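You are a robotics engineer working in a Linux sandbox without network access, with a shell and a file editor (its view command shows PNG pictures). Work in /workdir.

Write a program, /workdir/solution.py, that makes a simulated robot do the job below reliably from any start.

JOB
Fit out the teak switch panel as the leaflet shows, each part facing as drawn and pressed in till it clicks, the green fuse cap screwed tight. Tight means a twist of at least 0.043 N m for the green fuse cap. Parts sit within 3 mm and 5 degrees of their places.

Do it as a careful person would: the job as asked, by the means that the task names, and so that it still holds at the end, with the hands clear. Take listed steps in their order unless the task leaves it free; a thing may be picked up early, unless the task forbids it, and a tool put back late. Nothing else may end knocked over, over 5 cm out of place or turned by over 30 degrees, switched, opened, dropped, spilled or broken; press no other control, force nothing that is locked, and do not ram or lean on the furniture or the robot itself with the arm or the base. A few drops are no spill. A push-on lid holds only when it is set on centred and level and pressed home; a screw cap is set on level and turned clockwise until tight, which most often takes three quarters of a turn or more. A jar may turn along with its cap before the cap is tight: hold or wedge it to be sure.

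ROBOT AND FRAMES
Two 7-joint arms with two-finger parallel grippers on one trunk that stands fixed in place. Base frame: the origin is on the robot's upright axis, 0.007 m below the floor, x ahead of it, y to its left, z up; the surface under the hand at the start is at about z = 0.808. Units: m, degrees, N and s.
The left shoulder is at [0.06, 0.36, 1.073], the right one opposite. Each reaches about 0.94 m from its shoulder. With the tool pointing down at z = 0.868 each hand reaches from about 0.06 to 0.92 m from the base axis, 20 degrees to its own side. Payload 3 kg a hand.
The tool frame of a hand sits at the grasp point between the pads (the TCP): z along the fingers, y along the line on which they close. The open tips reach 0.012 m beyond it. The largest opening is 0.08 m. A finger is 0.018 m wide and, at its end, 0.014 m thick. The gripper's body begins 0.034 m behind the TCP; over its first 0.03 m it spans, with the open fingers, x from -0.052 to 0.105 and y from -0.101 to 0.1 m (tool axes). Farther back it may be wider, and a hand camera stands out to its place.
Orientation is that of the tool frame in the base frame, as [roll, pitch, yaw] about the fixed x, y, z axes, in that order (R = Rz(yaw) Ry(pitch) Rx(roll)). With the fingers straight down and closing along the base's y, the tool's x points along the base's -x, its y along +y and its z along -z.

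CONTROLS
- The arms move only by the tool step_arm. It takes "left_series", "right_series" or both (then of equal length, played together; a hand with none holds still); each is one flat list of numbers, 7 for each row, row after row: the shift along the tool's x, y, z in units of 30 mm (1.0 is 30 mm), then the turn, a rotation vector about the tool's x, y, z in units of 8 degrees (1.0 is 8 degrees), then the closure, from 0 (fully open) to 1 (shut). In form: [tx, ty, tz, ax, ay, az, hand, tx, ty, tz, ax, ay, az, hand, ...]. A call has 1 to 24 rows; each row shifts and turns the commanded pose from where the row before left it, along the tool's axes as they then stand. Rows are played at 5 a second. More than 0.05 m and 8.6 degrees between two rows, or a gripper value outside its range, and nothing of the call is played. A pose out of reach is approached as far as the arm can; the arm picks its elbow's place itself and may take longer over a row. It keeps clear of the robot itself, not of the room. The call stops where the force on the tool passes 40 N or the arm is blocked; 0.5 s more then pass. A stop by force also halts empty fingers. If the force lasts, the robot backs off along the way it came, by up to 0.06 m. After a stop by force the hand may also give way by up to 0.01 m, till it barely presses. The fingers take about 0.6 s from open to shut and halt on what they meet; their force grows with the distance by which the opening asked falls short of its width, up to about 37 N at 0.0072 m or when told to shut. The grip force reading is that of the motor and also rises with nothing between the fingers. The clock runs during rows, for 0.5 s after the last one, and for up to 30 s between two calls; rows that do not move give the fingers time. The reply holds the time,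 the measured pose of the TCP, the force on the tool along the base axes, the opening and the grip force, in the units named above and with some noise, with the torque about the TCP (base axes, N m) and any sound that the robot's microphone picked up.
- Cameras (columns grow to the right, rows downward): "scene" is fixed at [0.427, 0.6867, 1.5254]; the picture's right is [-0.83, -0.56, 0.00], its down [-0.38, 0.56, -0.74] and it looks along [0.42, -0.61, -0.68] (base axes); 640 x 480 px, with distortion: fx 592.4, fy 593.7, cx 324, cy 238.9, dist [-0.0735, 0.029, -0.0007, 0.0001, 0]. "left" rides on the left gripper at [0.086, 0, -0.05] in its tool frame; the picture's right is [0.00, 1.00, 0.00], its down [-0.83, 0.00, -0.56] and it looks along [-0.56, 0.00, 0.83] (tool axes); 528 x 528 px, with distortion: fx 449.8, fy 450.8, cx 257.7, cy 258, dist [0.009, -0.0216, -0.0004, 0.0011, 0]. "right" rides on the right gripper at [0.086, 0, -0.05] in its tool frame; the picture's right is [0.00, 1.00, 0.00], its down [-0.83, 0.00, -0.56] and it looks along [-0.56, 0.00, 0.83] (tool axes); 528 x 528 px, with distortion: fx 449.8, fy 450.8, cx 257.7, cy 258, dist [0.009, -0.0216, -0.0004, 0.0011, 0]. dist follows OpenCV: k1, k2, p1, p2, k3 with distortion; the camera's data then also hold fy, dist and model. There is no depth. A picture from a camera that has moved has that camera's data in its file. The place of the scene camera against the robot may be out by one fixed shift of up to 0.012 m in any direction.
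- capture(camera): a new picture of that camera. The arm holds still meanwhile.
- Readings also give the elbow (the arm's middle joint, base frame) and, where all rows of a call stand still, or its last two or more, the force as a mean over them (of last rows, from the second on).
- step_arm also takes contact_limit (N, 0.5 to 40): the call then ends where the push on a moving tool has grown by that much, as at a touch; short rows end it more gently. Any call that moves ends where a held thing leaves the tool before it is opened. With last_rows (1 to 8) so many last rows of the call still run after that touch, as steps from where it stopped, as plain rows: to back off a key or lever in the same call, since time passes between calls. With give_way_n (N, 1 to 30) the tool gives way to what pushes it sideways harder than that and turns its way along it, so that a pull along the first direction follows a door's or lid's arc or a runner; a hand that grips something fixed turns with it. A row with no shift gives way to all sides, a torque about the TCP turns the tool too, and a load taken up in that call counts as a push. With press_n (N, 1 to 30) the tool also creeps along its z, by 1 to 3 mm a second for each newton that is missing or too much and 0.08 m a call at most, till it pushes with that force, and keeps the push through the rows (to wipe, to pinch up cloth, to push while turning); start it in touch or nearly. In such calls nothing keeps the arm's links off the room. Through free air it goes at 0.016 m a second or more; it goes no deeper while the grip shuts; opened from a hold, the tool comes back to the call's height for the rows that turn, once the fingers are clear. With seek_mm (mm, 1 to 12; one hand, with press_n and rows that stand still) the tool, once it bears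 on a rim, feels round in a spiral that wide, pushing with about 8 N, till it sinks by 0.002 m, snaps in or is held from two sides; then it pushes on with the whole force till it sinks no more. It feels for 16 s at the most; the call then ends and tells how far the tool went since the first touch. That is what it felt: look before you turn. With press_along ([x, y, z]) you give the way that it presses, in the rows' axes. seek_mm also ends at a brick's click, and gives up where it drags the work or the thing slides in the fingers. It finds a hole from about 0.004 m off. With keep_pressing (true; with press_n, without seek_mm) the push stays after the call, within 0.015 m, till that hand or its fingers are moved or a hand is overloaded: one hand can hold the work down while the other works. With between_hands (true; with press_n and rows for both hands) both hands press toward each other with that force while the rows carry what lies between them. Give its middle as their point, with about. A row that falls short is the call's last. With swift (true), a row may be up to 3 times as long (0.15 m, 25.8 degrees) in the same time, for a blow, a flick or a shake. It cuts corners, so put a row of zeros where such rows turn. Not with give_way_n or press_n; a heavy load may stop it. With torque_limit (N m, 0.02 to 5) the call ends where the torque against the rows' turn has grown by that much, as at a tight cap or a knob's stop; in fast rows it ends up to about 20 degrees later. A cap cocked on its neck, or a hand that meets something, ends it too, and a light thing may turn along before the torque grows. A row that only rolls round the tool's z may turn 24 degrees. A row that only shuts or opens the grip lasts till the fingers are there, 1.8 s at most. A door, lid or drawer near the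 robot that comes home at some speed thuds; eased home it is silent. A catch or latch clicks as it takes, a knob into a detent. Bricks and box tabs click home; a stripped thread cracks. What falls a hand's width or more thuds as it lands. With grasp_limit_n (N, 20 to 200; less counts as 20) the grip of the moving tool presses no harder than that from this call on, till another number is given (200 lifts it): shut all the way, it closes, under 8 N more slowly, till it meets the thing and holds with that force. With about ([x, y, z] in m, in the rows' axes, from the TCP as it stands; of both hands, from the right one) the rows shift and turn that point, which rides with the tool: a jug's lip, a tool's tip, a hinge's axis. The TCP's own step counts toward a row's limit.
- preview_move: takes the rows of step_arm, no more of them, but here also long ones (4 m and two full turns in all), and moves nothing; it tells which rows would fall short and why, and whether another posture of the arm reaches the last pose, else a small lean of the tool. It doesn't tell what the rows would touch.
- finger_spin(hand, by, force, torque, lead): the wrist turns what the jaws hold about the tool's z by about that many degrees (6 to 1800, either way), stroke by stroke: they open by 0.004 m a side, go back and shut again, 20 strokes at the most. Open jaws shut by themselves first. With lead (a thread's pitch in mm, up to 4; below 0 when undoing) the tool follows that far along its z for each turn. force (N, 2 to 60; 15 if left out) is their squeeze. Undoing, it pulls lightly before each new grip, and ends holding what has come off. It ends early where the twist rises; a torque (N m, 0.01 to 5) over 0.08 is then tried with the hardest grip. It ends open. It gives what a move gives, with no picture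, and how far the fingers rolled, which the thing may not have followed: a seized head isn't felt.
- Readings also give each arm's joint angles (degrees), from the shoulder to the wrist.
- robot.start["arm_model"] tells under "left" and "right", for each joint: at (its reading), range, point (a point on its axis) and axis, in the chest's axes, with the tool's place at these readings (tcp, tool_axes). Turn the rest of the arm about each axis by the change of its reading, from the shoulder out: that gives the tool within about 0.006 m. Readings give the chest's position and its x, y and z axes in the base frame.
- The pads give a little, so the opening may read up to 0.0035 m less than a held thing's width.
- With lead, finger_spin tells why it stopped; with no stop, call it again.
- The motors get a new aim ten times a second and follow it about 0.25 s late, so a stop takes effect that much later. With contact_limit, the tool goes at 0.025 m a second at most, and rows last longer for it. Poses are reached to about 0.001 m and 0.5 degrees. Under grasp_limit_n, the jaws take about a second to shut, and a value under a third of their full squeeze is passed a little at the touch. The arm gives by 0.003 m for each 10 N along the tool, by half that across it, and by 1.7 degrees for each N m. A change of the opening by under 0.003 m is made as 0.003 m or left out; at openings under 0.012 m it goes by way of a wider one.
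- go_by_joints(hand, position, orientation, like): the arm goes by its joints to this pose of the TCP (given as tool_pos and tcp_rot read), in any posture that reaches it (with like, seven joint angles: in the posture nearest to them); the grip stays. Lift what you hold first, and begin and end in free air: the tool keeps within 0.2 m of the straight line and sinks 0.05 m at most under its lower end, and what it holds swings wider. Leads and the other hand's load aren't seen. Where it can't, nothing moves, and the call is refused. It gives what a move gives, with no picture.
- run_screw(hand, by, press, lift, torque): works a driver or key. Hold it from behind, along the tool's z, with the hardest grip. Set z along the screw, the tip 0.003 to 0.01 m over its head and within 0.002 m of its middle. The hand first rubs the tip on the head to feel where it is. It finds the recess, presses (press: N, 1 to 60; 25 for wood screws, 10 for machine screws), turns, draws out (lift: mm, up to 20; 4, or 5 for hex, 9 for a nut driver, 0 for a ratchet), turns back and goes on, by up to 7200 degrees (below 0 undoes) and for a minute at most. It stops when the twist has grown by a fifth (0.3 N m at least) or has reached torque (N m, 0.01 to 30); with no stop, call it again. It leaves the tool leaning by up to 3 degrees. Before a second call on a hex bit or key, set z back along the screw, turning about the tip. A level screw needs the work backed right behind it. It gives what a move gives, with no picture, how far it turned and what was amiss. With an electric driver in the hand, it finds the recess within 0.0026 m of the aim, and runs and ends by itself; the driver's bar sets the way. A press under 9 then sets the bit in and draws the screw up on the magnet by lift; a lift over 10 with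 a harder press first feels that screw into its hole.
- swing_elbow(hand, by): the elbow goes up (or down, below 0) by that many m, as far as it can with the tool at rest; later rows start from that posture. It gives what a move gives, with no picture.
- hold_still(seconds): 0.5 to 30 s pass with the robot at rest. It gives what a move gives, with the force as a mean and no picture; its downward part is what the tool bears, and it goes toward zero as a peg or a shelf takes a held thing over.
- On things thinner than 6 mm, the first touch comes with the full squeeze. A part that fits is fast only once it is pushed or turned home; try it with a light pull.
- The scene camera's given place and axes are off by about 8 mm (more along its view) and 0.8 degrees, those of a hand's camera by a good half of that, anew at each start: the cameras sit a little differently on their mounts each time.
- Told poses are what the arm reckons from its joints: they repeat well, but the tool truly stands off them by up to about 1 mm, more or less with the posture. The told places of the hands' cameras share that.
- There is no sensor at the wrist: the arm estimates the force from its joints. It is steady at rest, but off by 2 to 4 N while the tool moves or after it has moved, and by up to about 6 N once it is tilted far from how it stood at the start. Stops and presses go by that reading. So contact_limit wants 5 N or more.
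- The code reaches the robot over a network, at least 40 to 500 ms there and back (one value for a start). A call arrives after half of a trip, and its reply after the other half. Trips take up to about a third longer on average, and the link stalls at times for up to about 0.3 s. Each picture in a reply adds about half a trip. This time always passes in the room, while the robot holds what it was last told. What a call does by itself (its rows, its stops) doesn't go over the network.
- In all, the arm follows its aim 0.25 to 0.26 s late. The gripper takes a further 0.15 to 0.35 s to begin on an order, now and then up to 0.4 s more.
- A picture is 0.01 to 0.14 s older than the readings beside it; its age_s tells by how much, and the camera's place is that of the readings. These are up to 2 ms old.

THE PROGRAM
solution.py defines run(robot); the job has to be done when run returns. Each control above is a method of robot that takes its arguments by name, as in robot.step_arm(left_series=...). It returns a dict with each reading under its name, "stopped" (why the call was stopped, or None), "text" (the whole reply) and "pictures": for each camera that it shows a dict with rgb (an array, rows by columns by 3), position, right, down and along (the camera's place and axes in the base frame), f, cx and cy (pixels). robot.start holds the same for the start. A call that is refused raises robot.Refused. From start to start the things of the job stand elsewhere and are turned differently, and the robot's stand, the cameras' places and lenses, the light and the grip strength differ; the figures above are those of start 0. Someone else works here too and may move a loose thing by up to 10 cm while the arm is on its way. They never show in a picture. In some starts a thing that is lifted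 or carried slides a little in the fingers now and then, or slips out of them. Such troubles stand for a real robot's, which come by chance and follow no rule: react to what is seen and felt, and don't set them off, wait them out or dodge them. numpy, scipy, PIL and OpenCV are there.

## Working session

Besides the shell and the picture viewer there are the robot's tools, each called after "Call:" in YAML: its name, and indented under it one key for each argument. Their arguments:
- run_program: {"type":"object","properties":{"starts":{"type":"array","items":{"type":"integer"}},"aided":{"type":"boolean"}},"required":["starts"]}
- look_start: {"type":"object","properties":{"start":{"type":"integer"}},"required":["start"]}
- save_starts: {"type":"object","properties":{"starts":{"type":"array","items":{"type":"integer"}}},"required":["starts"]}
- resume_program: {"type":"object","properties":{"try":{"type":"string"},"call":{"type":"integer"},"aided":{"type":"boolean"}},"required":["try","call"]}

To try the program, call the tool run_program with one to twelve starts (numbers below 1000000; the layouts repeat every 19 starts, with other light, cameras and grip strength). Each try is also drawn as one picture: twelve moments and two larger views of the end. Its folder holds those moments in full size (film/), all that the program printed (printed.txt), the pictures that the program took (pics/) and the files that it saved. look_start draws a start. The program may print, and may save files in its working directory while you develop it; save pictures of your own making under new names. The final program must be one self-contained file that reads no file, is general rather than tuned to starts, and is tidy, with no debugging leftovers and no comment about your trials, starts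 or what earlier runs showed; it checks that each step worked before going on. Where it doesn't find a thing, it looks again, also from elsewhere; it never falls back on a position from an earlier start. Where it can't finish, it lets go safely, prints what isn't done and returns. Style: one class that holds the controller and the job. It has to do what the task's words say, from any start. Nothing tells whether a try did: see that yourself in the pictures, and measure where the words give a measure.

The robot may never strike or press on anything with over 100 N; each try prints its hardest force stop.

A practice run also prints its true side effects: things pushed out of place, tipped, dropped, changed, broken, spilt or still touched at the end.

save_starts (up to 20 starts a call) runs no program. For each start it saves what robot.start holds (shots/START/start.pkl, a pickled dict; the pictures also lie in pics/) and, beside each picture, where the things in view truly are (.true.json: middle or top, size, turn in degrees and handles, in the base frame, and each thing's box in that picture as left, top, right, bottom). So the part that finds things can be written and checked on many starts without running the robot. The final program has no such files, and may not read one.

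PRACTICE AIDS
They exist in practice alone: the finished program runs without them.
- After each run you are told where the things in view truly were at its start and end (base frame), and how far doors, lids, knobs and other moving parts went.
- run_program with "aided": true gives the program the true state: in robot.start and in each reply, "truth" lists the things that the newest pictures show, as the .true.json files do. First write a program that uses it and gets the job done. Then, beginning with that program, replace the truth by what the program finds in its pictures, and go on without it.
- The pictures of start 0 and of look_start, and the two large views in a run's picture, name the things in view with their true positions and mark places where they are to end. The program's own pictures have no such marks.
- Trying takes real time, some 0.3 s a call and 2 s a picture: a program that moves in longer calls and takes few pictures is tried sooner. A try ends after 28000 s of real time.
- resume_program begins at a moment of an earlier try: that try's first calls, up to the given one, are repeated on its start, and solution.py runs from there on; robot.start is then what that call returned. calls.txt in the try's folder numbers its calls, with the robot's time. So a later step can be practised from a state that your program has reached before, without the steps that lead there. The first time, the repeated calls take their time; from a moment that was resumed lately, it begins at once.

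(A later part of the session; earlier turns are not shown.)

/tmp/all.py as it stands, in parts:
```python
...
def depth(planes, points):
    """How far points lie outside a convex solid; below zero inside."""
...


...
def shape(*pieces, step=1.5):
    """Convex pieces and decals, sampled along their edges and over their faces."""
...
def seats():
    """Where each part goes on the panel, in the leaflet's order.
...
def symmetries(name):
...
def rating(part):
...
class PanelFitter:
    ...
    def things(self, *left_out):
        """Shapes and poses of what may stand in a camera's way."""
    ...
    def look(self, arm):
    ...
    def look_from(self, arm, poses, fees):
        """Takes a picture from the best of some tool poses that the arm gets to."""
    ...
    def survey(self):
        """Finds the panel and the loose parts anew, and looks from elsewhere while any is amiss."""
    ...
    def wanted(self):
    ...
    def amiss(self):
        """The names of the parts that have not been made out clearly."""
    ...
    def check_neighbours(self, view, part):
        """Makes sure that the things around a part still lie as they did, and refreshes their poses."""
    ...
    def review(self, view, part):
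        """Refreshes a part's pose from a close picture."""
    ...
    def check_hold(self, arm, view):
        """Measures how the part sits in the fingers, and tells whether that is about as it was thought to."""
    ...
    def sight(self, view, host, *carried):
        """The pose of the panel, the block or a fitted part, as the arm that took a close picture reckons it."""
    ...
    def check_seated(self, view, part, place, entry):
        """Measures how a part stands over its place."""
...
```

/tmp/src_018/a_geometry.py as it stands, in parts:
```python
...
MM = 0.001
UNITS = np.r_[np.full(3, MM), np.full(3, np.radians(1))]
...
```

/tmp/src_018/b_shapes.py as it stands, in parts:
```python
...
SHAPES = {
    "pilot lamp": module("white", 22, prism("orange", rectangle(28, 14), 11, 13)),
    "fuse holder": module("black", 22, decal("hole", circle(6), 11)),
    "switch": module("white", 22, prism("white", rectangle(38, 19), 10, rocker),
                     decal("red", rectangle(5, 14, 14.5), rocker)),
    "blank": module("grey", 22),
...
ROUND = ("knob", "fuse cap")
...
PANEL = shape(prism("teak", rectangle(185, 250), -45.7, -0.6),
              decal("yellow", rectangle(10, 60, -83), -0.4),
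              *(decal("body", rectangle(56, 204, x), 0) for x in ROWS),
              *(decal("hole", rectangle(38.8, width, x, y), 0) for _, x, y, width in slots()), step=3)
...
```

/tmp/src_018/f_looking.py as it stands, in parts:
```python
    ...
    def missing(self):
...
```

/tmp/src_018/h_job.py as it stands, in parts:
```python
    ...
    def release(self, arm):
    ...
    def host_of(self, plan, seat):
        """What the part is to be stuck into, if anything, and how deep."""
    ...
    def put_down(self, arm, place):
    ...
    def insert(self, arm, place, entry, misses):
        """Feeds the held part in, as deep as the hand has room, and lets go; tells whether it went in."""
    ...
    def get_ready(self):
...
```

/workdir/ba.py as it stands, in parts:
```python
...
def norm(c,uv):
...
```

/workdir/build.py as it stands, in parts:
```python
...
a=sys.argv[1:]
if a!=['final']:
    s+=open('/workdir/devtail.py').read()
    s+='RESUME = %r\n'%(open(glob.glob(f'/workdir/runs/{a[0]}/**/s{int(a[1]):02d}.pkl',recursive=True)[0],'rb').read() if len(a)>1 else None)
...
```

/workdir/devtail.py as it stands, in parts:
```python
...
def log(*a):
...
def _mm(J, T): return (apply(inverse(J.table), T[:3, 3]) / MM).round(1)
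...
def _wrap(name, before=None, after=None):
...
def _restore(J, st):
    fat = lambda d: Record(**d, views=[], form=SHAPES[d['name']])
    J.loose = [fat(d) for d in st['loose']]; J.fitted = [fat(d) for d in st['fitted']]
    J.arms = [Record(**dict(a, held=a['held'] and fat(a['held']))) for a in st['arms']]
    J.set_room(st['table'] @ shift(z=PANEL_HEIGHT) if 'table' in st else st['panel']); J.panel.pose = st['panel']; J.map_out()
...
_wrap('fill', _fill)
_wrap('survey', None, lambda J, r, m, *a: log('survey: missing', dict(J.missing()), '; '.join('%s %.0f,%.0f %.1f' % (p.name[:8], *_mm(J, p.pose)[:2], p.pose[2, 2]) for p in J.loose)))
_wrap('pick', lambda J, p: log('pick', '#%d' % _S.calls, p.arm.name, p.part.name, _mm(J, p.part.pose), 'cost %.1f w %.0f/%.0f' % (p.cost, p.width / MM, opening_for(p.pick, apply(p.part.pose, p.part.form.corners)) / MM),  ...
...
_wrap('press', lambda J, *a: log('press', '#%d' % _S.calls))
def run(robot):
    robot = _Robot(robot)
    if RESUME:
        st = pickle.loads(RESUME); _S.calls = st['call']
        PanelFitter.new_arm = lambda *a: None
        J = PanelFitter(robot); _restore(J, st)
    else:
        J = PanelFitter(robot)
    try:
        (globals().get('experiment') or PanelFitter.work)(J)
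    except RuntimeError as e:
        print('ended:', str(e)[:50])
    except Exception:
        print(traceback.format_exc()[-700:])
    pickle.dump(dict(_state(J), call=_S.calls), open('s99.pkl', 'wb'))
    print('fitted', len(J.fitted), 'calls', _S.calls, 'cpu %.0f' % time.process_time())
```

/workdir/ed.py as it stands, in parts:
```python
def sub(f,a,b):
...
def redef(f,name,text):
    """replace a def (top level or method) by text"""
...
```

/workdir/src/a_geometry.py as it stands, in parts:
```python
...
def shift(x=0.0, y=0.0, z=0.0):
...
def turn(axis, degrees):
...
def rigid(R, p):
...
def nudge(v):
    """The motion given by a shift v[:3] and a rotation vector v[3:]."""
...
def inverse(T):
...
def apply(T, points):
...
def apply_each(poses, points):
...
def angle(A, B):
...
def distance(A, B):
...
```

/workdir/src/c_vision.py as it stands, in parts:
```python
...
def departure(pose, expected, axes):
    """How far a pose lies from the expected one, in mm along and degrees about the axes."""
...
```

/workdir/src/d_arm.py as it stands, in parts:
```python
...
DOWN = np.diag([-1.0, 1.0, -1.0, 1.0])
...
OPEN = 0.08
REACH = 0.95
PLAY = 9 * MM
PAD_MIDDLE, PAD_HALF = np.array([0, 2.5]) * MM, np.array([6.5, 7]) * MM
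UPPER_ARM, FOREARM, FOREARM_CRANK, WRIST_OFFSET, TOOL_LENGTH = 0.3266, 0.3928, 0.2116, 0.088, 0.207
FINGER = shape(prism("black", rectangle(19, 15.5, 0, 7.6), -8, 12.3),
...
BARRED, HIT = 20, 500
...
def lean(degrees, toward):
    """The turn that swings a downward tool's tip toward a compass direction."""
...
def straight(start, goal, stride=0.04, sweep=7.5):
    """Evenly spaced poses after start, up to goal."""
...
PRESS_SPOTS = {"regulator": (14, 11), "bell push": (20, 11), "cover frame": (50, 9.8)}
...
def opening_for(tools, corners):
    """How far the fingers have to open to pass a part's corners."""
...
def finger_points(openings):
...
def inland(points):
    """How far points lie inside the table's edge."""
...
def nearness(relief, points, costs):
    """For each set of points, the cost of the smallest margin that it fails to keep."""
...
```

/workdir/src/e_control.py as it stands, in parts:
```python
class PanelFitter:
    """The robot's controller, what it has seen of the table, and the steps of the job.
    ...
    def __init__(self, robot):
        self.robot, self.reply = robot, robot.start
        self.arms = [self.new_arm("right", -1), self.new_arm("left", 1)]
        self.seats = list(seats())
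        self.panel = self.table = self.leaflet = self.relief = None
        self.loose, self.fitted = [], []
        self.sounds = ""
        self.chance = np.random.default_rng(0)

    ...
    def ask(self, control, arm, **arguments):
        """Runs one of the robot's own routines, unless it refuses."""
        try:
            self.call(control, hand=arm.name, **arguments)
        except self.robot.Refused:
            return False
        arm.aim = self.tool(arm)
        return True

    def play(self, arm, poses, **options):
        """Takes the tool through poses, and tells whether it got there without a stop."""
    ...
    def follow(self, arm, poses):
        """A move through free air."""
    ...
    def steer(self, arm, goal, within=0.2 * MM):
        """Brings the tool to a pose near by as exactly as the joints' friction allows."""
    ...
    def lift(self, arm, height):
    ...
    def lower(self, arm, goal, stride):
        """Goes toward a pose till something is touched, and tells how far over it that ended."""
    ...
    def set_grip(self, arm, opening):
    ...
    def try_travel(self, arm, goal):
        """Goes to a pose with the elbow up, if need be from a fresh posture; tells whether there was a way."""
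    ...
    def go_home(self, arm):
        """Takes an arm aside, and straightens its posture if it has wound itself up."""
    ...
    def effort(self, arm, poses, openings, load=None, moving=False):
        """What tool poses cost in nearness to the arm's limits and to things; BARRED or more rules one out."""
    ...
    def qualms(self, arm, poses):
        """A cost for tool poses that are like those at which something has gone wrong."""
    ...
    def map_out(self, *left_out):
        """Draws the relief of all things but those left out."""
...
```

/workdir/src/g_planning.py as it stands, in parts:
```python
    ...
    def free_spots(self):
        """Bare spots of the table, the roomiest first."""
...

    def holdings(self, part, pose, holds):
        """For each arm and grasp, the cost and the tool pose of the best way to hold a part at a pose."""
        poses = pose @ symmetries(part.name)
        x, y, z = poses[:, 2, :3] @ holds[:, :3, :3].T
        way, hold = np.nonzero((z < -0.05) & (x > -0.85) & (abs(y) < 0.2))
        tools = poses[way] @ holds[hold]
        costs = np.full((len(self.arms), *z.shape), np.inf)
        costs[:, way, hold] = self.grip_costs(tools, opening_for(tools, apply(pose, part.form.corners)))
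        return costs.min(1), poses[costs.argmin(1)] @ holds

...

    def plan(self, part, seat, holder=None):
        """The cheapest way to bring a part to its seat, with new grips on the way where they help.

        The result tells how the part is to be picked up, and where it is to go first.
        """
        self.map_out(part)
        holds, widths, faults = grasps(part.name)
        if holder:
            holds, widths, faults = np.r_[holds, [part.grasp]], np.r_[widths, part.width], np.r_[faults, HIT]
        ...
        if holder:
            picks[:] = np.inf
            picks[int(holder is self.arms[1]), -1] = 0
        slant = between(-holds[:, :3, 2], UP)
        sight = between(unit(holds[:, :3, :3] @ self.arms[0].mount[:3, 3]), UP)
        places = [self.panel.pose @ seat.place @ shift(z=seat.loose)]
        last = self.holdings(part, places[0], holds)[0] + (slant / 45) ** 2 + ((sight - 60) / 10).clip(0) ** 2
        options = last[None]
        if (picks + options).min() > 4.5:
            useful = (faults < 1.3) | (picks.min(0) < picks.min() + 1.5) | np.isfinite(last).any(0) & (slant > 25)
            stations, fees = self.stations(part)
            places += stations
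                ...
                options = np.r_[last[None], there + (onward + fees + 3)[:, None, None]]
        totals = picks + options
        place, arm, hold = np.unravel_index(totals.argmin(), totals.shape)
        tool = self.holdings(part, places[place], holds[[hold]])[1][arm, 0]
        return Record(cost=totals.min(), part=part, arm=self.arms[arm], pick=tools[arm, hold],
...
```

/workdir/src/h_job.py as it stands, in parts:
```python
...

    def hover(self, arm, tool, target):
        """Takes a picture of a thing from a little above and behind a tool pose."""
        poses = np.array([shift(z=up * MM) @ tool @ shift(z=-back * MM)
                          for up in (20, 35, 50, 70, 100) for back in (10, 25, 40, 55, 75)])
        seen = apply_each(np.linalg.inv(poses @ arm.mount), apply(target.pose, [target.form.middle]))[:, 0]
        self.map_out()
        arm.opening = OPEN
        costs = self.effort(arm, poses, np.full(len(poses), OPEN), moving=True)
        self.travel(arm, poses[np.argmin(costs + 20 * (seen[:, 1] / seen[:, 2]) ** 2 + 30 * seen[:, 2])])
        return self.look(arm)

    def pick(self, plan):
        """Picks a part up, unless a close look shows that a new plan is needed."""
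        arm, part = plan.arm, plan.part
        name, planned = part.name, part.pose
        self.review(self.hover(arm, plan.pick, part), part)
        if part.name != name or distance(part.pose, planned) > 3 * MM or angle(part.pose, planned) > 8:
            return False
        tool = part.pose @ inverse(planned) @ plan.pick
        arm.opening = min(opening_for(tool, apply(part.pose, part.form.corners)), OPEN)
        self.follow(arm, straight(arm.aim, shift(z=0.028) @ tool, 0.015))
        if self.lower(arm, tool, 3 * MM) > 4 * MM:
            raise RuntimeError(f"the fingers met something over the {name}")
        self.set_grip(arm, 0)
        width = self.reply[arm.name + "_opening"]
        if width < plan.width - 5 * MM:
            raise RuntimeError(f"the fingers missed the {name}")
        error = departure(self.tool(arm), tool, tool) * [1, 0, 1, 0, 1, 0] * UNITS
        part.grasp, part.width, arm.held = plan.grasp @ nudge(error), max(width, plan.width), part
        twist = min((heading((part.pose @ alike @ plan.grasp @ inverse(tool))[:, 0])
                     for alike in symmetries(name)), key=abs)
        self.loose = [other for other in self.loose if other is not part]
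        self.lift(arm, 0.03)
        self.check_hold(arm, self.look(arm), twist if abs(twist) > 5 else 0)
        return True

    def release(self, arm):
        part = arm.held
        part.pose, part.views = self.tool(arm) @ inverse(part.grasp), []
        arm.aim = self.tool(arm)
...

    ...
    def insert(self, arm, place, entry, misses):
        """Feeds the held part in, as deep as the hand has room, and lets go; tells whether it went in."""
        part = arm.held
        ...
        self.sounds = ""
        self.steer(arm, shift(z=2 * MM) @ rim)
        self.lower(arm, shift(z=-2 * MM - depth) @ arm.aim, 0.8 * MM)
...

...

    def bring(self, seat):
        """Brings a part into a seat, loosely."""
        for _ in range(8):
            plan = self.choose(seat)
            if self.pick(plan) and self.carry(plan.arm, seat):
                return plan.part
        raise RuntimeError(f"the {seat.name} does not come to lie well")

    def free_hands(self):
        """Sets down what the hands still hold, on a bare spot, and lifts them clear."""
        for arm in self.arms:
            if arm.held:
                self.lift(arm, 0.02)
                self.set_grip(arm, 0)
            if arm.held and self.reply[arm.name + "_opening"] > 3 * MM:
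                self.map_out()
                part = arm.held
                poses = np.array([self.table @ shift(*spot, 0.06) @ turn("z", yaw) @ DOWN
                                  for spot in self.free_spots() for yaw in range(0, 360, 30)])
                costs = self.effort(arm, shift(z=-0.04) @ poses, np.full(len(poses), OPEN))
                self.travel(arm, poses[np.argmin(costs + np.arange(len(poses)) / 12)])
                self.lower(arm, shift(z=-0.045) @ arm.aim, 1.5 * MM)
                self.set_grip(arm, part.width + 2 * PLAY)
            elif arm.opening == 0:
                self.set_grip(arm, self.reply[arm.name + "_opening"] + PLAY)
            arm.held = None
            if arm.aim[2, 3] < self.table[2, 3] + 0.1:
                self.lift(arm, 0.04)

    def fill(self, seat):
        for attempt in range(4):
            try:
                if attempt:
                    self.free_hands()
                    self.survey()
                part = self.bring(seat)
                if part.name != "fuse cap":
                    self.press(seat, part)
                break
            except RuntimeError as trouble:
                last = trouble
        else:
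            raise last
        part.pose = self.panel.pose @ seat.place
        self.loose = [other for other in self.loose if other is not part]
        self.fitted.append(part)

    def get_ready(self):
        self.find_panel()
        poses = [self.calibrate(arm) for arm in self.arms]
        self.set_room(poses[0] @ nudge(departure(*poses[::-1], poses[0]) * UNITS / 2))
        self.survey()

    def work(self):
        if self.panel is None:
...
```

```bash
cd /workdir && python - <<'EOF'
from ed import *
sub('src/d_arm.py','PAD_MIDDLE, PAD_HALF =','''# How the closing fingers may turn a part and push it aside, and what that costs: not at all, on the level, or tipping it.
NUDGES = ([(np.eye(4), 0, 0)],
          [(turn("z", twist), aside * MM, abs(twist) / 4 + abs(aside) / 2)
           for twist in (0, -15, 15, -30, 30) for aside in (0, -6, 6, -12, 12)],
          [(lean(tip, toward) @ turn("z", twist), 0, (tip + abs(twist)) / 4)
           for tip in (15, 35) for toward in range(0, 360, 60) for twist in (-25, 0, 25)])
PAD_MIDDLE, PAD_HALF =''')
redef('src/g_planning.py','grip_costs','')
redef('src/g_planning.py','holdings','''
    def holdings(self, part, pose, holds, nudges=NUDGES[0]):
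        """For each arm and grasp, the cost and the tool pose of the best way to hold a part at a pose."""
        middle, corners = shift(*apply(pose, part.form.middle)), apply(pose, part.form.corners)
        ways = [(middle @ twist @ inverse(middle) @ pose @ alike, shift(y=aside), fee)
                for twist, aside, fee in nudges for alike in symmetries(part.name)]
        poses, asides, fees = map(np.array, zip(*ways))
        x, y, z = poses[:, 2, :3] @ holds[:, :3, :3].T
        way, hold = np.nonzero((z < -0.05) & (x > -0.85) & (abs(y) < (0.2 if part.name in ROUND else 0.5)))
        tools = poses[way] @ holds[hold] @ asides[way]
        openings = opening_for(tools, corners)
        costs = np.full((len(self.arms), *z.shape), np.inf)
        for cost, arm in zip(costs, self.arms):
            near = (openings < OPEN + 3 * MM) & (np.linalg.norm(tools[:, :3, 3] - arm.shoulder, axis=1) < REACH)
            if near.any():
                cost[way[near], hold[near]] = (self.effort(arm, tools[near], openings[near])
                                               + self.qualms(arm, tools[near]))
        costs += fees[:, None] + 2 * (1 + z) ** 4
        best = costs.argmin(1)
        return costs.min(1), poses[best] @ holds @ asides[best]
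''')
s=open('src/g_planning.py').read(); import re; s=re.sub(r'\n{3,}','\n\n',s); open('src/g_planning.py','w').write(s)
sub('src/g_planning.py','def plan(self, part, seat, holder=None):','def plan(self, part, seat, holder=None, direct=True):')
sub('src/g_planning.py','''        if (picks + options).min() > 4.5:
''','''        if (picks + options).min() > 4.5 or not direct:
            for nudges, enough in zip(NUDGES[1:], (1, BARRED)):
                if not holder and picks.min() > enough:
                    picks, tools = self.holdings(part, part.pose, holds, nudges)
                    picks += faults
''')
sub('src/g_planning.py','''        totals = picks + options
''','''        totals = picks + options
        totals[0] += 0 if direct else HIT
''')
job=open('src/h_job.py').read()
redef('src/h_job.py','hover','''
    def hover(self, arm, tool, target):
        """Takes a picture of a thing from a little above and behind a tool pose."""
        poses = np.array([shift(z=up * MM) @ tool @ shift(z=-back * MM)
                          for up in (20, 35, 50, 70, 100) for back in (10, 25, 40, 55, 75)])
        seen = apply_each(np.linalg.inv(poses @ arm.mount), apply(target.pose, [target.form.middle]))[:, 0]
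        self.map_out()
        return self.look_from(arm, poses, 20 * (seen[:, 1] / seen[:, 2]) ** 2 + 30 * seen[:, 2])

    def straddle(self, arm, part, tool):
        """Lowers the fingers round a part, as narrow and as far to one side as its neighbours ask for."""
        width = opening_for(tool, apply(part.pose, part.form.corners))
        asides, savings = np.array([(0, 0), (0, 2), (0, 4), (-1, 2), (1, 2), (-1, 3.5), (1, 3.5)]).T * MM
        tools, openings = np.array([tool @ shift(y=y) for y in asides]), np.minimum(width - savings, OPEN)
        gaps = np.full(len(tools), 4 * MM)
        for form, pose in self.things(part):
            points = apply_each(inverse(pose) @ tools, finger_points(openings))
            gaps = np.min([gaps, *(depth(hull, points).min(1) for hull in form.hulls)], axis=0)
        best = np.argmax(gaps - 0.5 * (abs(asides) + savings / 2))
        arm.opening = openings[best]
        self.follow(arm, straight(arm.aim, shift(z=0.028) @ tools[best], 0.015))
        if self.lower(arm, tools[best], 3 * MM) > 4 * MM:
            raise RuntimeError(f"the fingers met something over the {part.name}")
''')
redef('src/h_job.py','pick','''
    def pick(self, plan):
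        """Picks a part up, unless a close look shows that a new plan is needed."""
        arm, part = plan.arm, plan.part
        name, planned = part.name, part.pose
        self.review(self.hover(arm, plan.pick, part), part)
        if part.name != name or distance(part.pose, planned) > 3 * MM or angle(part.pose, planned) > 8:
            return False
        tool = part.pose @ inverse(planned) @ plan.pick
        self.straddle(arm, part, tool)
        self.set_grip(arm, 0)
        width = self.reply[arm.name + "_opening"]
        if width < plan.width / 2:
            raise RuntimeError(f"the fingers missed the {name}")
        error = departure(self.tool(arm), tool, tool) * [1, 0, 1, 0, 1, 0] * UNITS
        part.grasp, part.width, part.picked, arm.held = plan.grasp @ nudge(error), width + MM, tool, part
        self.loose = [other for other in self.loose if other is not part]
        self.sounds = ""
        self.lift(arm, 0.03)
        self.check_hold(arm, self.look(arm))
        return True
''')
sub('src/h_job.py','part.pose, part.views = self.tool(arm) @ inverse(part.grasp), []','part.pose = self.tool(arm) @ inverse(part.grasp)')
redef('src/h_job.py','carry','''
    def carry(self, arm, direct):
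        """Takes the held part to its seat, or to a place for a new grip."""
        part, misses = arm.held, 0
        for _ in range(7):
            seat = self.seat_for(part)
            plan = self.plan(part, seat, arm, direct and misses < 3 and seat is self.seats[len(self.fitted)])
            if plan.cost >= HIT:
                break
            host, entry = self.host_of(plan, seat)
            on_host = host and inverse(host.pose) @ plan.place
            if not self.try_travel(arm, shift(z=entry + 0.016) @ plan.place @ part.grasp):
                continue
            view = self.look(arm)
            if not self.check_hold(arm, view) or part.name != seat.name:
                continue
            if host is None:
                self.check_neighbours(view, part)
                return self.put_down(arm, plan.place)
            if self.insert(arm, self.sight(view, host, part) @ on_host, entry, misses):
                return self.release(arm)
            misses += 1
        raise RuntimeError(f"the {part.name} does not go to its place in this grip")
''')
sub('src/h_job.py','''            return False
        self.release(arm)
        return True''','''            return False
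        return True''')
sub('src/h_job.py','as deep as the hand has room, and lets go; tells','as deep as the hand has room; tells')
sub('src/h_job.py','''        self.sounds = ""
        self.steer(arm, shift(z=2''','''        self.steer(arm, shift(z=2''')
redef('src/h_job.py','press','''
    def come_over(self, seat, part, tips, opening):
        """Brings a hand over a part in its seat and checks the part; gives the arm and the best tool pose."""
        place = self.panel.pose @ seat.place
        self.map_out(part)
        costs = [self.effort(arm, shift(z=seat.loose) @ place @ tips, np.full(len(tips), opening))
                 + [angle(arm.aim, place @ tip) / 100 + 8 * (1 + tip[2, 2]) for tip in tips]
                 + 2 * distance(arm.aim, place) + self.qualms(arm, place @ tips) for arm in self.arms]
        arm, tip = np.unravel_index(np.argmin(costs), np.shape(costs))
        arm, tip = self.arms[arm], tips[tip]
        view = self.hover(arm, shift(z=part.pose[2, 3] - place[2, 3]) @ place @ tip, part)
        place = self.sight(view, self.panel) @ seat.place
        self.check_seated(view, part, place, seat.entry)
        arm.opening = opening
        return arm, place @ tip, part.pose[2, 3] - place[2, 3]

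    def press(self, seat, part):
        """Presses a part home with the fingertips."""
        opening, height = (v * MM for v in PRESS_SPOTS.get(part.name, (0, part.form.high[2] / MM)))
        tips = np.array([shift(z=height + 4 * MM) @ turn("z", yaw) @ DOWN @ turn("y", pitch)
                         @ shift(5 * MM * np.sign(pitch), 0, -8 * MM)
                         for yaw in range(90, 450, 180 if part.name == "cover frame" else 15)
                         for pitch in range(-30, 31, 10)])
        arm, tool, proud = self.come_over(seat, part, shift(z=0.01) @ tips, opening)
        self.follow(arm, straight(arm.aim, shift(z=proud) @ tool, 0.01))
        self.lower(arm, shift(z=-0.014) @ tool, 1.5 * MM)
        for _ in range(14):
            push = self.reply[arm.name + "_force"][2]
            if "snap" in self.sounds or push > 35:
                break
            self.play(arm, [shift(z=(push - 42) / 9 * MM) @ arm.aim] * 2)
        self.lift(arm, 0.04)
        if "snap" not in self.sounds:
            self.balks += 1
            raise RuntimeError(f"the {part.name} did not click")

    def screw(self, seat, part):
        """Turns the cap till the twist stops it, and makes sure with a new grip."""
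        tips = np.array([shift(z=18 * MM) @ lean(tilt, toward) @ turn("z", yaw) @ DOWN for yaw in range(0, 360, 15)
                         for tilt, toward in [(0, 0), *itertools.product((2, 4, 6), range(-30, 31, 30))]])
        arm, tool, proud = self.come_over(seat, part, tips, 30 * MM)
        self.follow(arm, straight(arm.aim, shift(z=0.02) @ tool, 0.01))
        self.steer(arm, shift(z=proud) @ tool)
        rolled = []
        while len(rolled) < 5 and self.ask("finger_spin", arm, by=720, force=15, torque=TWIST, lead=1.5):
            rolled.append(self.reply["fingers rolled"])
            if "rose to the torque" in self.reply["text"] and len(rolled) > 1 and rolled[-1] < 20:
                self.set_grip(arm, 30 * MM)
                self.lift(arm, 0.03)
                if self.come_over(seat, part, tips, 30 * MM)[2] < MM:
                    return
                break
        self.balks += 1
        raise RuntimeError("the fuse cap did not screw down tight")
''')
redef('src/h_job.py','choose','''
    def seat_for(self, part):
        return next(seat for seat in self.seats[len(self.fitted):] if seat.name == part.name)

    def stands_in(self, seat, part):
        off = inverse(self.panel.pose @ seat.place) @ part.pose
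        return (part.name == seat.name and np.linalg.norm(off[:2, 3]) < 4 * MM and off[2, 3] < seat.entry - 2 * MM
                and min(angle(off, alike) for alike in symmetries(part.name)) < 11)

    def choose(self, seat):
        """The plan for the part to be taken next: one that has strayed onto the panel, or else the handiest."""
        def on_panel(part):
            return (abs(apply(inverse(self.panel.pose) @ part.pose, part.form.middle)[:2]) < PANEL.high[:2]).all()

        parts = [part for part in self.loose if on_panel(part) and part.name != "block"]
        parts = parts or [part for part in self.loose if part.name == seat.name]
        best = Record(cost=HIT)
        for part in sorted(parts, key=lambda part: part.pose[0, 3] - part.pose[2, 2]):
            if best.cost > 8:
                plan = self.plan(part, self.seat_for(part), direct=part.name == seat.name and self.balks < 2)
                best = min(best, plan, key=lambda plan: plan.cost)
        if best.cost >= HIT:
            raise RuntimeError(f"no {seat.name} can be taken hold of" if parts else f"no {seat.name} is in sight")
        return best
''')
redef('src/h_job.py','bring','''
    def bring(self, seat):
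        """Brings a part into a seat, loosely. One that has twice not gone home is taken out for a fresh start."""
        for _ in range(9):
            for part in self.loose:
                if self.stands_in(seat, part) and self.balks < 2:
                    return part
            plan = self.choose(seat)
            if self.pick(plan):
                direct, self.balks = self.balks < 2, 0
                self.carry(plan.arm, direct)
        raise RuntimeError(f"the {seat.name} does not come to lie well")
''')
redef('src/h_job.py','free_hands','''
    def free_hands(self):
        """Lifts the hands clear, and sets down what they still hold."""
        for arm in self.arms:
            part, arm.held, arm.aim = arm.held, None, self.tool(arm)
            if part is None and arm.opening == 0:
                self.set_grip(arm, self.reply[arm.name + "_opening"] + PLAY)
            self.lift(arm, max(self.table[2, 3] + 0.115 - arm.aim[2, 3], 0))
            self.set_grip(arm, arm.opening)
            if part and self.reply[arm.name + "_opening"] > 2 * MM:
                arm.held = part
                self.set_aside(arm)

    def set_aside(self, arm):
        """Sets the held part down by feel on a bare spot, if it can be done, the way up that it was found."""
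        part = arm.held
        self.map_out()
        reach = apply(inverse(part.grasp), part.form.edge[::4])
        poses = np.array([shift(*apply(self.table, [*spot, 0.025])) @ turn("z", yaw) @ rigid(facing[:3, :3], [0, 0, 0])
                          for facing in (part.picked, DOWN) for spot in self.free_spots() for yaw in range(0, 360, 20)])
        shadow = apply_each(inverse(self.table) @ poses, reach) * [1, 1, 0] + [0, 0, 14.5 * MM]
        costs = self.effort(arm, poses, np.full(len(poses), part.width + 2 * PLAY)) + np.linspace(0, 8, len(poses))
        costs += nearness(self.relief, shadow, (HIT, HIT, BARRED, 2)) + BARRED * (inland(shadow).min(1) < 0.02)
        for _ in range(4):
            pose = poses[np.argmin(costs + 2 * self.qualms(arm, poses))]
            if self.try_travel(arm, shift(z=0.09) @ pose):
                if self.lower(arm, shift(z=-0.015) @ pose, 3 * MM) < 0.04:
                    self.set_grip(arm, part.width + 2 * PLAY)
                    arm.held = None
                    return self.lift(arm, 0.09)
                self.lift(arm, 0.03)
            arm.mishaps.append(pose)
        raise RuntimeError(f"there is no room to set the {part.name} down")
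''')
redef('src/h_job.py','fill','''
    def fill(self, seat):
        """Fits a part in a seat. After any trouble it takes stock of the table and goes on from there."""
        self.sounds, self.balks = "", 0
        for attempt in range(ATTEMPTS):
            try:
                if attempt or not self.loose:
                    self.free_hands()
                    self.survey()
                part = self.bring(seat)
                (self.screw if seat.name == "fuse cap" else self.press)(seat, part)
            except (RuntimeError, self.robot.Refused) as trouble:
                print(f"Trouble: {trouble}.")
                for arm in self.arms:
                    if distance(arm.aim, arm.home) > 0.02:
                        arm.mishaps.append(arm.aim)
            else:
                part.pose = self.panel.pose @ seat.place
                self.loose = [other for other in self.loose if other is not part]
                self.fitted.append(part)
                for arm in self.arms:
                    arm.mishaps.clear()
                return
        raise RuntimeError(f"the {seat.name} could not be fitted")
''')
sub('src/h_job.py','''UNITS / 2))
        self.survey()
''','''UNITS / 2))
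''')
redef('src/h_job.py','work','''
    def withdraw(self):
        """Lets go of what is held, and takes both hands clear of the work."""
        for arm in self.arms:
            if arm.held:
                self.lower(arm, shift(z=self.table[2, 3] - arm.aim[2, 3]) @ arm.aim, 3 * MM)
                self.release(arm)
        for arm in self.arms:
            self.go_home(arm)

    def work(self):
        try:
            if self.panel is None:
                self.get_ready()
            for seat in self.seats[len(self.fitted):]:
                self.fill(seat)
        except (RuntimeError, self.robot.Refused) as trouble:
            print(f"Stopping: {trouble}.")
        for step in (self.free_hands, self.withdraw) if self.panel else ():
            try:
                step()
            except (RuntimeError, self.robot.Refused) as trouble:
                print(f"Trouble: {trouble}.")
        left = self.wanted()[:-1]
        print(f"Not fitted: {', '.join(left)}." if left else "All parts have clicked home and the fuse cap is tight.")
''')
sub('src/e_control.py','''        self.sounds = ""
        self.chance''','''        self.sounds, self.balks = "", 0
        self.chance''')
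sub('src/d_arm.py','REACH = 0.95\n','REACH = 0.95\nTWIST = 0.065\nATTEMPTS = 8\n')
# ---------------------------------------------------------------- dev harness
sub('devtail.py','dict(J.missing())','dict(J.amiss())')
sub('devtail.py',"'%s %.0f,%.0f %.1f' % (p.name[:8], *_mm(J, p.pose)[:2], p.pose[2, 2]) for p in J.loose)))","'%s %.0f,%.0f,%.0f up%.1f r%.2f' % (p.name[:8], *_mm(J, p.pose), p.pose[2, 2], rating(p)) for p in J.loose if rating(p) < 1.55 or m and not any(n == p.name and distance(q, p.pose) < .004 for n, q in m)), '#%d cpu %.0f' % (_S.calls, time.process_time())))")
sub('devtail.py',"_wrap('survey', None,","_wrap('survey', lambda J: [(p.name, p.pose) for p in J.loose],")
sub('devtail.py',"def run(robot):","""for _n in ('carry', 'bring', 'free_hands', 'screw', 'set_aside', 'withdraw'): _wrap(_n)
_print = print
def print(*a, **k):
    if not str(a[0]).startswith('Trouble'): _print(*a, **k)
def run(robot):""")
sub('devtail.py',"fat = lambda d: Record(**d, views=[], form=SHAPES[d['name']])","fat = lambda d: Record(**d, form=SHAPES[d['name']])")
EOF
cat > x_drop.py <<'EOF'
# dev harness: opens the fingers now and then during a carry, to exercise the recovery
_rng = np.random.default_rng(); _follow = PanelFitter.follow
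def _dropping(J, arm, poses):
    if arm.held and traceback.extract_stack()[-3].name == 'carry' and _rng.random() < 0.3:
        k = min(len(poses), 1 + int(_rng.random() * 1.4 * len(poses)))
        J.play(arm, poses[:k]); part = arm.held; arm.held = None
        J.set_grip(arm, part.width + .012); J.set_grip(arm, 0); arm.held = part
        log('DROPPED', part.name, _mm(J, arm.aim))
        raise RuntimeError('test drop')
    return _follow(J, arm, poses)
PanelFitter.follow = _dropping
EOF
python build.py && sed -n 1,60p t_det.py | head -30
```

```text
from dev import *
R=pickle.load(open('refined.pkl','rb'))
mid=lambda k,p:apply(p,SHAPES[k].middle)
def go(n):
    V,cal,tr=load(n); G,fixed=room(cal['right'][1]); t=time.time(); V=[V[3],V[13]]+V[6:11]+V[16:21]
    for v in V: tone(v,G,fixed)
    J=PanelFitter(Record(start=pickle.load(open(f'shots/{n}/start.pkl','rb')))); J.set_panel(cal['right'][1])
    J.gather(V,ground_grid(G,(-.17,.3),(-.42,.42),.003))
    txt=f'{n} {time.time()-t:.0f}s missing {dict(J.missing())} '
    for e in J.loose:
        good=any(k==e.name and np.linalg.norm(mid(k,p)-mid(k,e.pose))<.006 and min(angle(p@S,e.pose) for S in symmetries(k))<12 for k,p in R[n]) or e.name in('block','knob','socket guard')
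        if not good or e.colour+2*e.support<1.35: txt+=' [%s %s %.2f %.2f]'%('ok' if good else 'BAD',e.name,e.colour,e.support)
    return txt,[(e.name,e.pose) for e in J.loose]
if __name__=='__main__':
    from multiprocessing import Pool
    cv2.setNumThreads(1); ns=list(map(int,sys.argv[1:])) or range(19)
    r=Pool(2).map(go,ns,1); print('\n'.join(t for t,k in r))
    if len(ns)==19: pickle.dump({n:k for n,(t,k) in zip(ns,r)},open('found.pkl','wb'))
```

Call:
run_program:
  starts: [8,1]

```text
start 8: the program crashed; ended at 0 s after 0 calls; force stops 0; side effects: none; picture: runs/020_start8/film.png
truly, at the start (base frame, m): pilot lamp module middle [0.682, -0.072, 0.813], turned -76.0 degrees; fuse holder module middle [0.707, -0.138, 0.806], turned 141.0 degrees; white switch module middle [0.796, 0.435, 0.806], turned 32.0 degrees; white switch module middle [0.667, 0.255, 0.806], turned -118.0 degrees; white switch module middle [0.628, 0.463, 0.806], turned 29.0 degrees; white switch module middle [0.636, 0.361, 0.806], turned -44.0 degrees; fan regulator module middle [0.737, 0.332, 0.816], turned -92.0 degrees; red main switch module middle [0.797, -0.087, 0.813], turned -111.0 degrees; grey blank module middle [0.705, 0.429, 0.806], turned 77.0 degrees; white switch module middle [0.895, -0.234, 0.806], turned -4.0 degrees; socket module middle [0.785, -0.158, 0.812], turned -84.0 degrees; white switch module middle [0.706, -0.286, 0.806], turned 2.0 degrees; blue bell push module middle [0.781, 0.263, 0.806], turned 8.0 degrees; blue cover frame middle [0.886, 0.366, 0.8], turned 5.0 degrees; blue cover frame middle [0.93, -0.152, 0.8], turned 5.0 degrees; green fuse cap middle [0.708, -0.222, 0.804], turned -29.0 degrees
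truly, at the end (base frame, m): pilot lamp module middle [0.682, -0.072, 0.813], turned -76.0 degrees; fuse holder module middle [0.707, -0.138, 0.806], turned 141.0 degrees; white switch module middle [0.796, 0.435, 0.806], turned 32.0 degrees; white switch module middle [0.667, 0.255, 0.806], turned -118.0 degrees; white switch module middle [0.628, 0.463, 0.806], turned 29.0 degrees; white switch module middle [0.636, 0.361, 0.806], turned -44.0 degrees; fan regulator module middle [0.737, 0.332, 0.816], turned -92.0 degrees; red main switch module middle [0.797, -0.087, 0.813], turned -111.0 degrees; grey blank module middle [0.705, 0.429, 0.806], turned 77.0 degrees; white switch module middle [0.895, -0.234, 0.806], turned -4.0 degrees; socket module middle [0.785, -0.158, 0.812], turned -84.0 degrees; white switch module middle [0.706, -0.286, 0.806], turned 2.0 degrees; blue bell push module middle [0.781, 0.263, 0.806], turned 8.0 degrees; blue cover frame middle [0.886, 0.366, 0.8], turned 5.0 degrees; blue cover frame middle [0.93, -0.152, 0.8], turned 5.0 degrees; green fuse cap middle [0.708, -0.222, 0.804], turned -29.0 degrees
Traceback (most recent call last):
  File "solution.py", line 719, in <module>
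    [(lean(tip, toward) @ turn("z", twist), 0, (tip + abs(twist)) / 4)
      ^^^^
NameError: name 'lean' is not defined. Did you mean: 'len'?

start 1: the program crashed; ended at 0 s after 0 calls; force stops 0; side effects: none; picture: runs/020_start1/film.png
truly, at the start (base frame, m): pilot lamp module middle [0.747, -0.145, 0.81], turned 178.0 degrees; fuse holder module middle [0.632, -0.357, 0.81], turned 84.0 degrees; white switch module middle [0.595, 0.315, 0.81], turned -6.0 degrees; white switch module middle [0.823, 0.405, 0.81], turned -86.0 degrees; white switch module middle [0.893, 0.381, 0.81], turned 99.0 degrees; white switch module middle [0.753, 0.372, 0.81], turned 68.0 degrees; fan regulator module middle [0.677, 0.253, 0.821], turned -54.0 degrees; red main switch module middle [0.638, -0.288, 0.818], turned 139.0 degrees; grey blank module middle [0.754, 0.192, 0.81], turned -2.0 degrees; white switch module middle [0.614, -0.226, 0.81], turned -86.0 degrees; socket module middle [0.727, -0.21, 0.816], turned 94.0 degrees; white switch module middle [0.609, -0.174, 0.81], turned 129.0 degrees; blue bell push module middle [0.681, 0.369, 0.81], turned -82.0 degrees; blue cover frame middle [0.859, 0.29, 0.804], turned 2.0 degrees; blue cover frame middle [0.88, -0.23, 0.804], turned 2.0 degrees; green fuse cap middle [0.676, -0.153, 0.808], turned -72.0 degrees
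truly, at the end (base frame, m): pilot lamp module middle [0.747, -0.145, 0.81], turned 178.0 degrees; fuse holder module middle [0.632, -0.357, 0.81], turned 84.0 degrees; white switch module middle [0.595, 0.315, 0.81], turned -6.0 degrees; white switch module middle [0.823, 0.405, 0.81], turned -86.0 degrees; white switch module middle [0.893, 0.381, 0.81], turned 99.0 degrees; white switch module middle [0.753, 0.372, 0.81], turned 68.0 degrees; fan regulator module middle [0.677, 0.253, 0.821], turned -54.0 degrees; red main switch module middle [0.638, -0.288, 0.818], turned 139.0 degrees; grey blank module middle [0.754, 0.192, 0.81], turned -2.0 degrees; white switch module middle [0.614, -0.226, 0.81], turned -86.0 degrees; socket module middle [0.727, -0.21, 0.816], turned 94.0 degrees; white switch module middle [0.609, -0.174, 0.81], turned 129.0 degrees; blue bell push module middle [0.681, 0.369, 0.81], turned -82.0 degrees; blue cover frame middle [0.859, 0.29, 0.804], turned 2.0 degrees; blue cover frame middle [0.88, -0.23, 0.804], turned 2.0 degrees; green fuse cap middle [0.676, -0.153, 0.808], turned -72.0 degrees
Traceback (most recent call last):
  File "solution.py", line 719, in <module>
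    [(lean(tip, toward) @ turn("z", twist), 0, (tip + abs(twist)) / 4)
      ^^^^
NameError: name 'lean' is not defined. Did you mean: 'len'?
```

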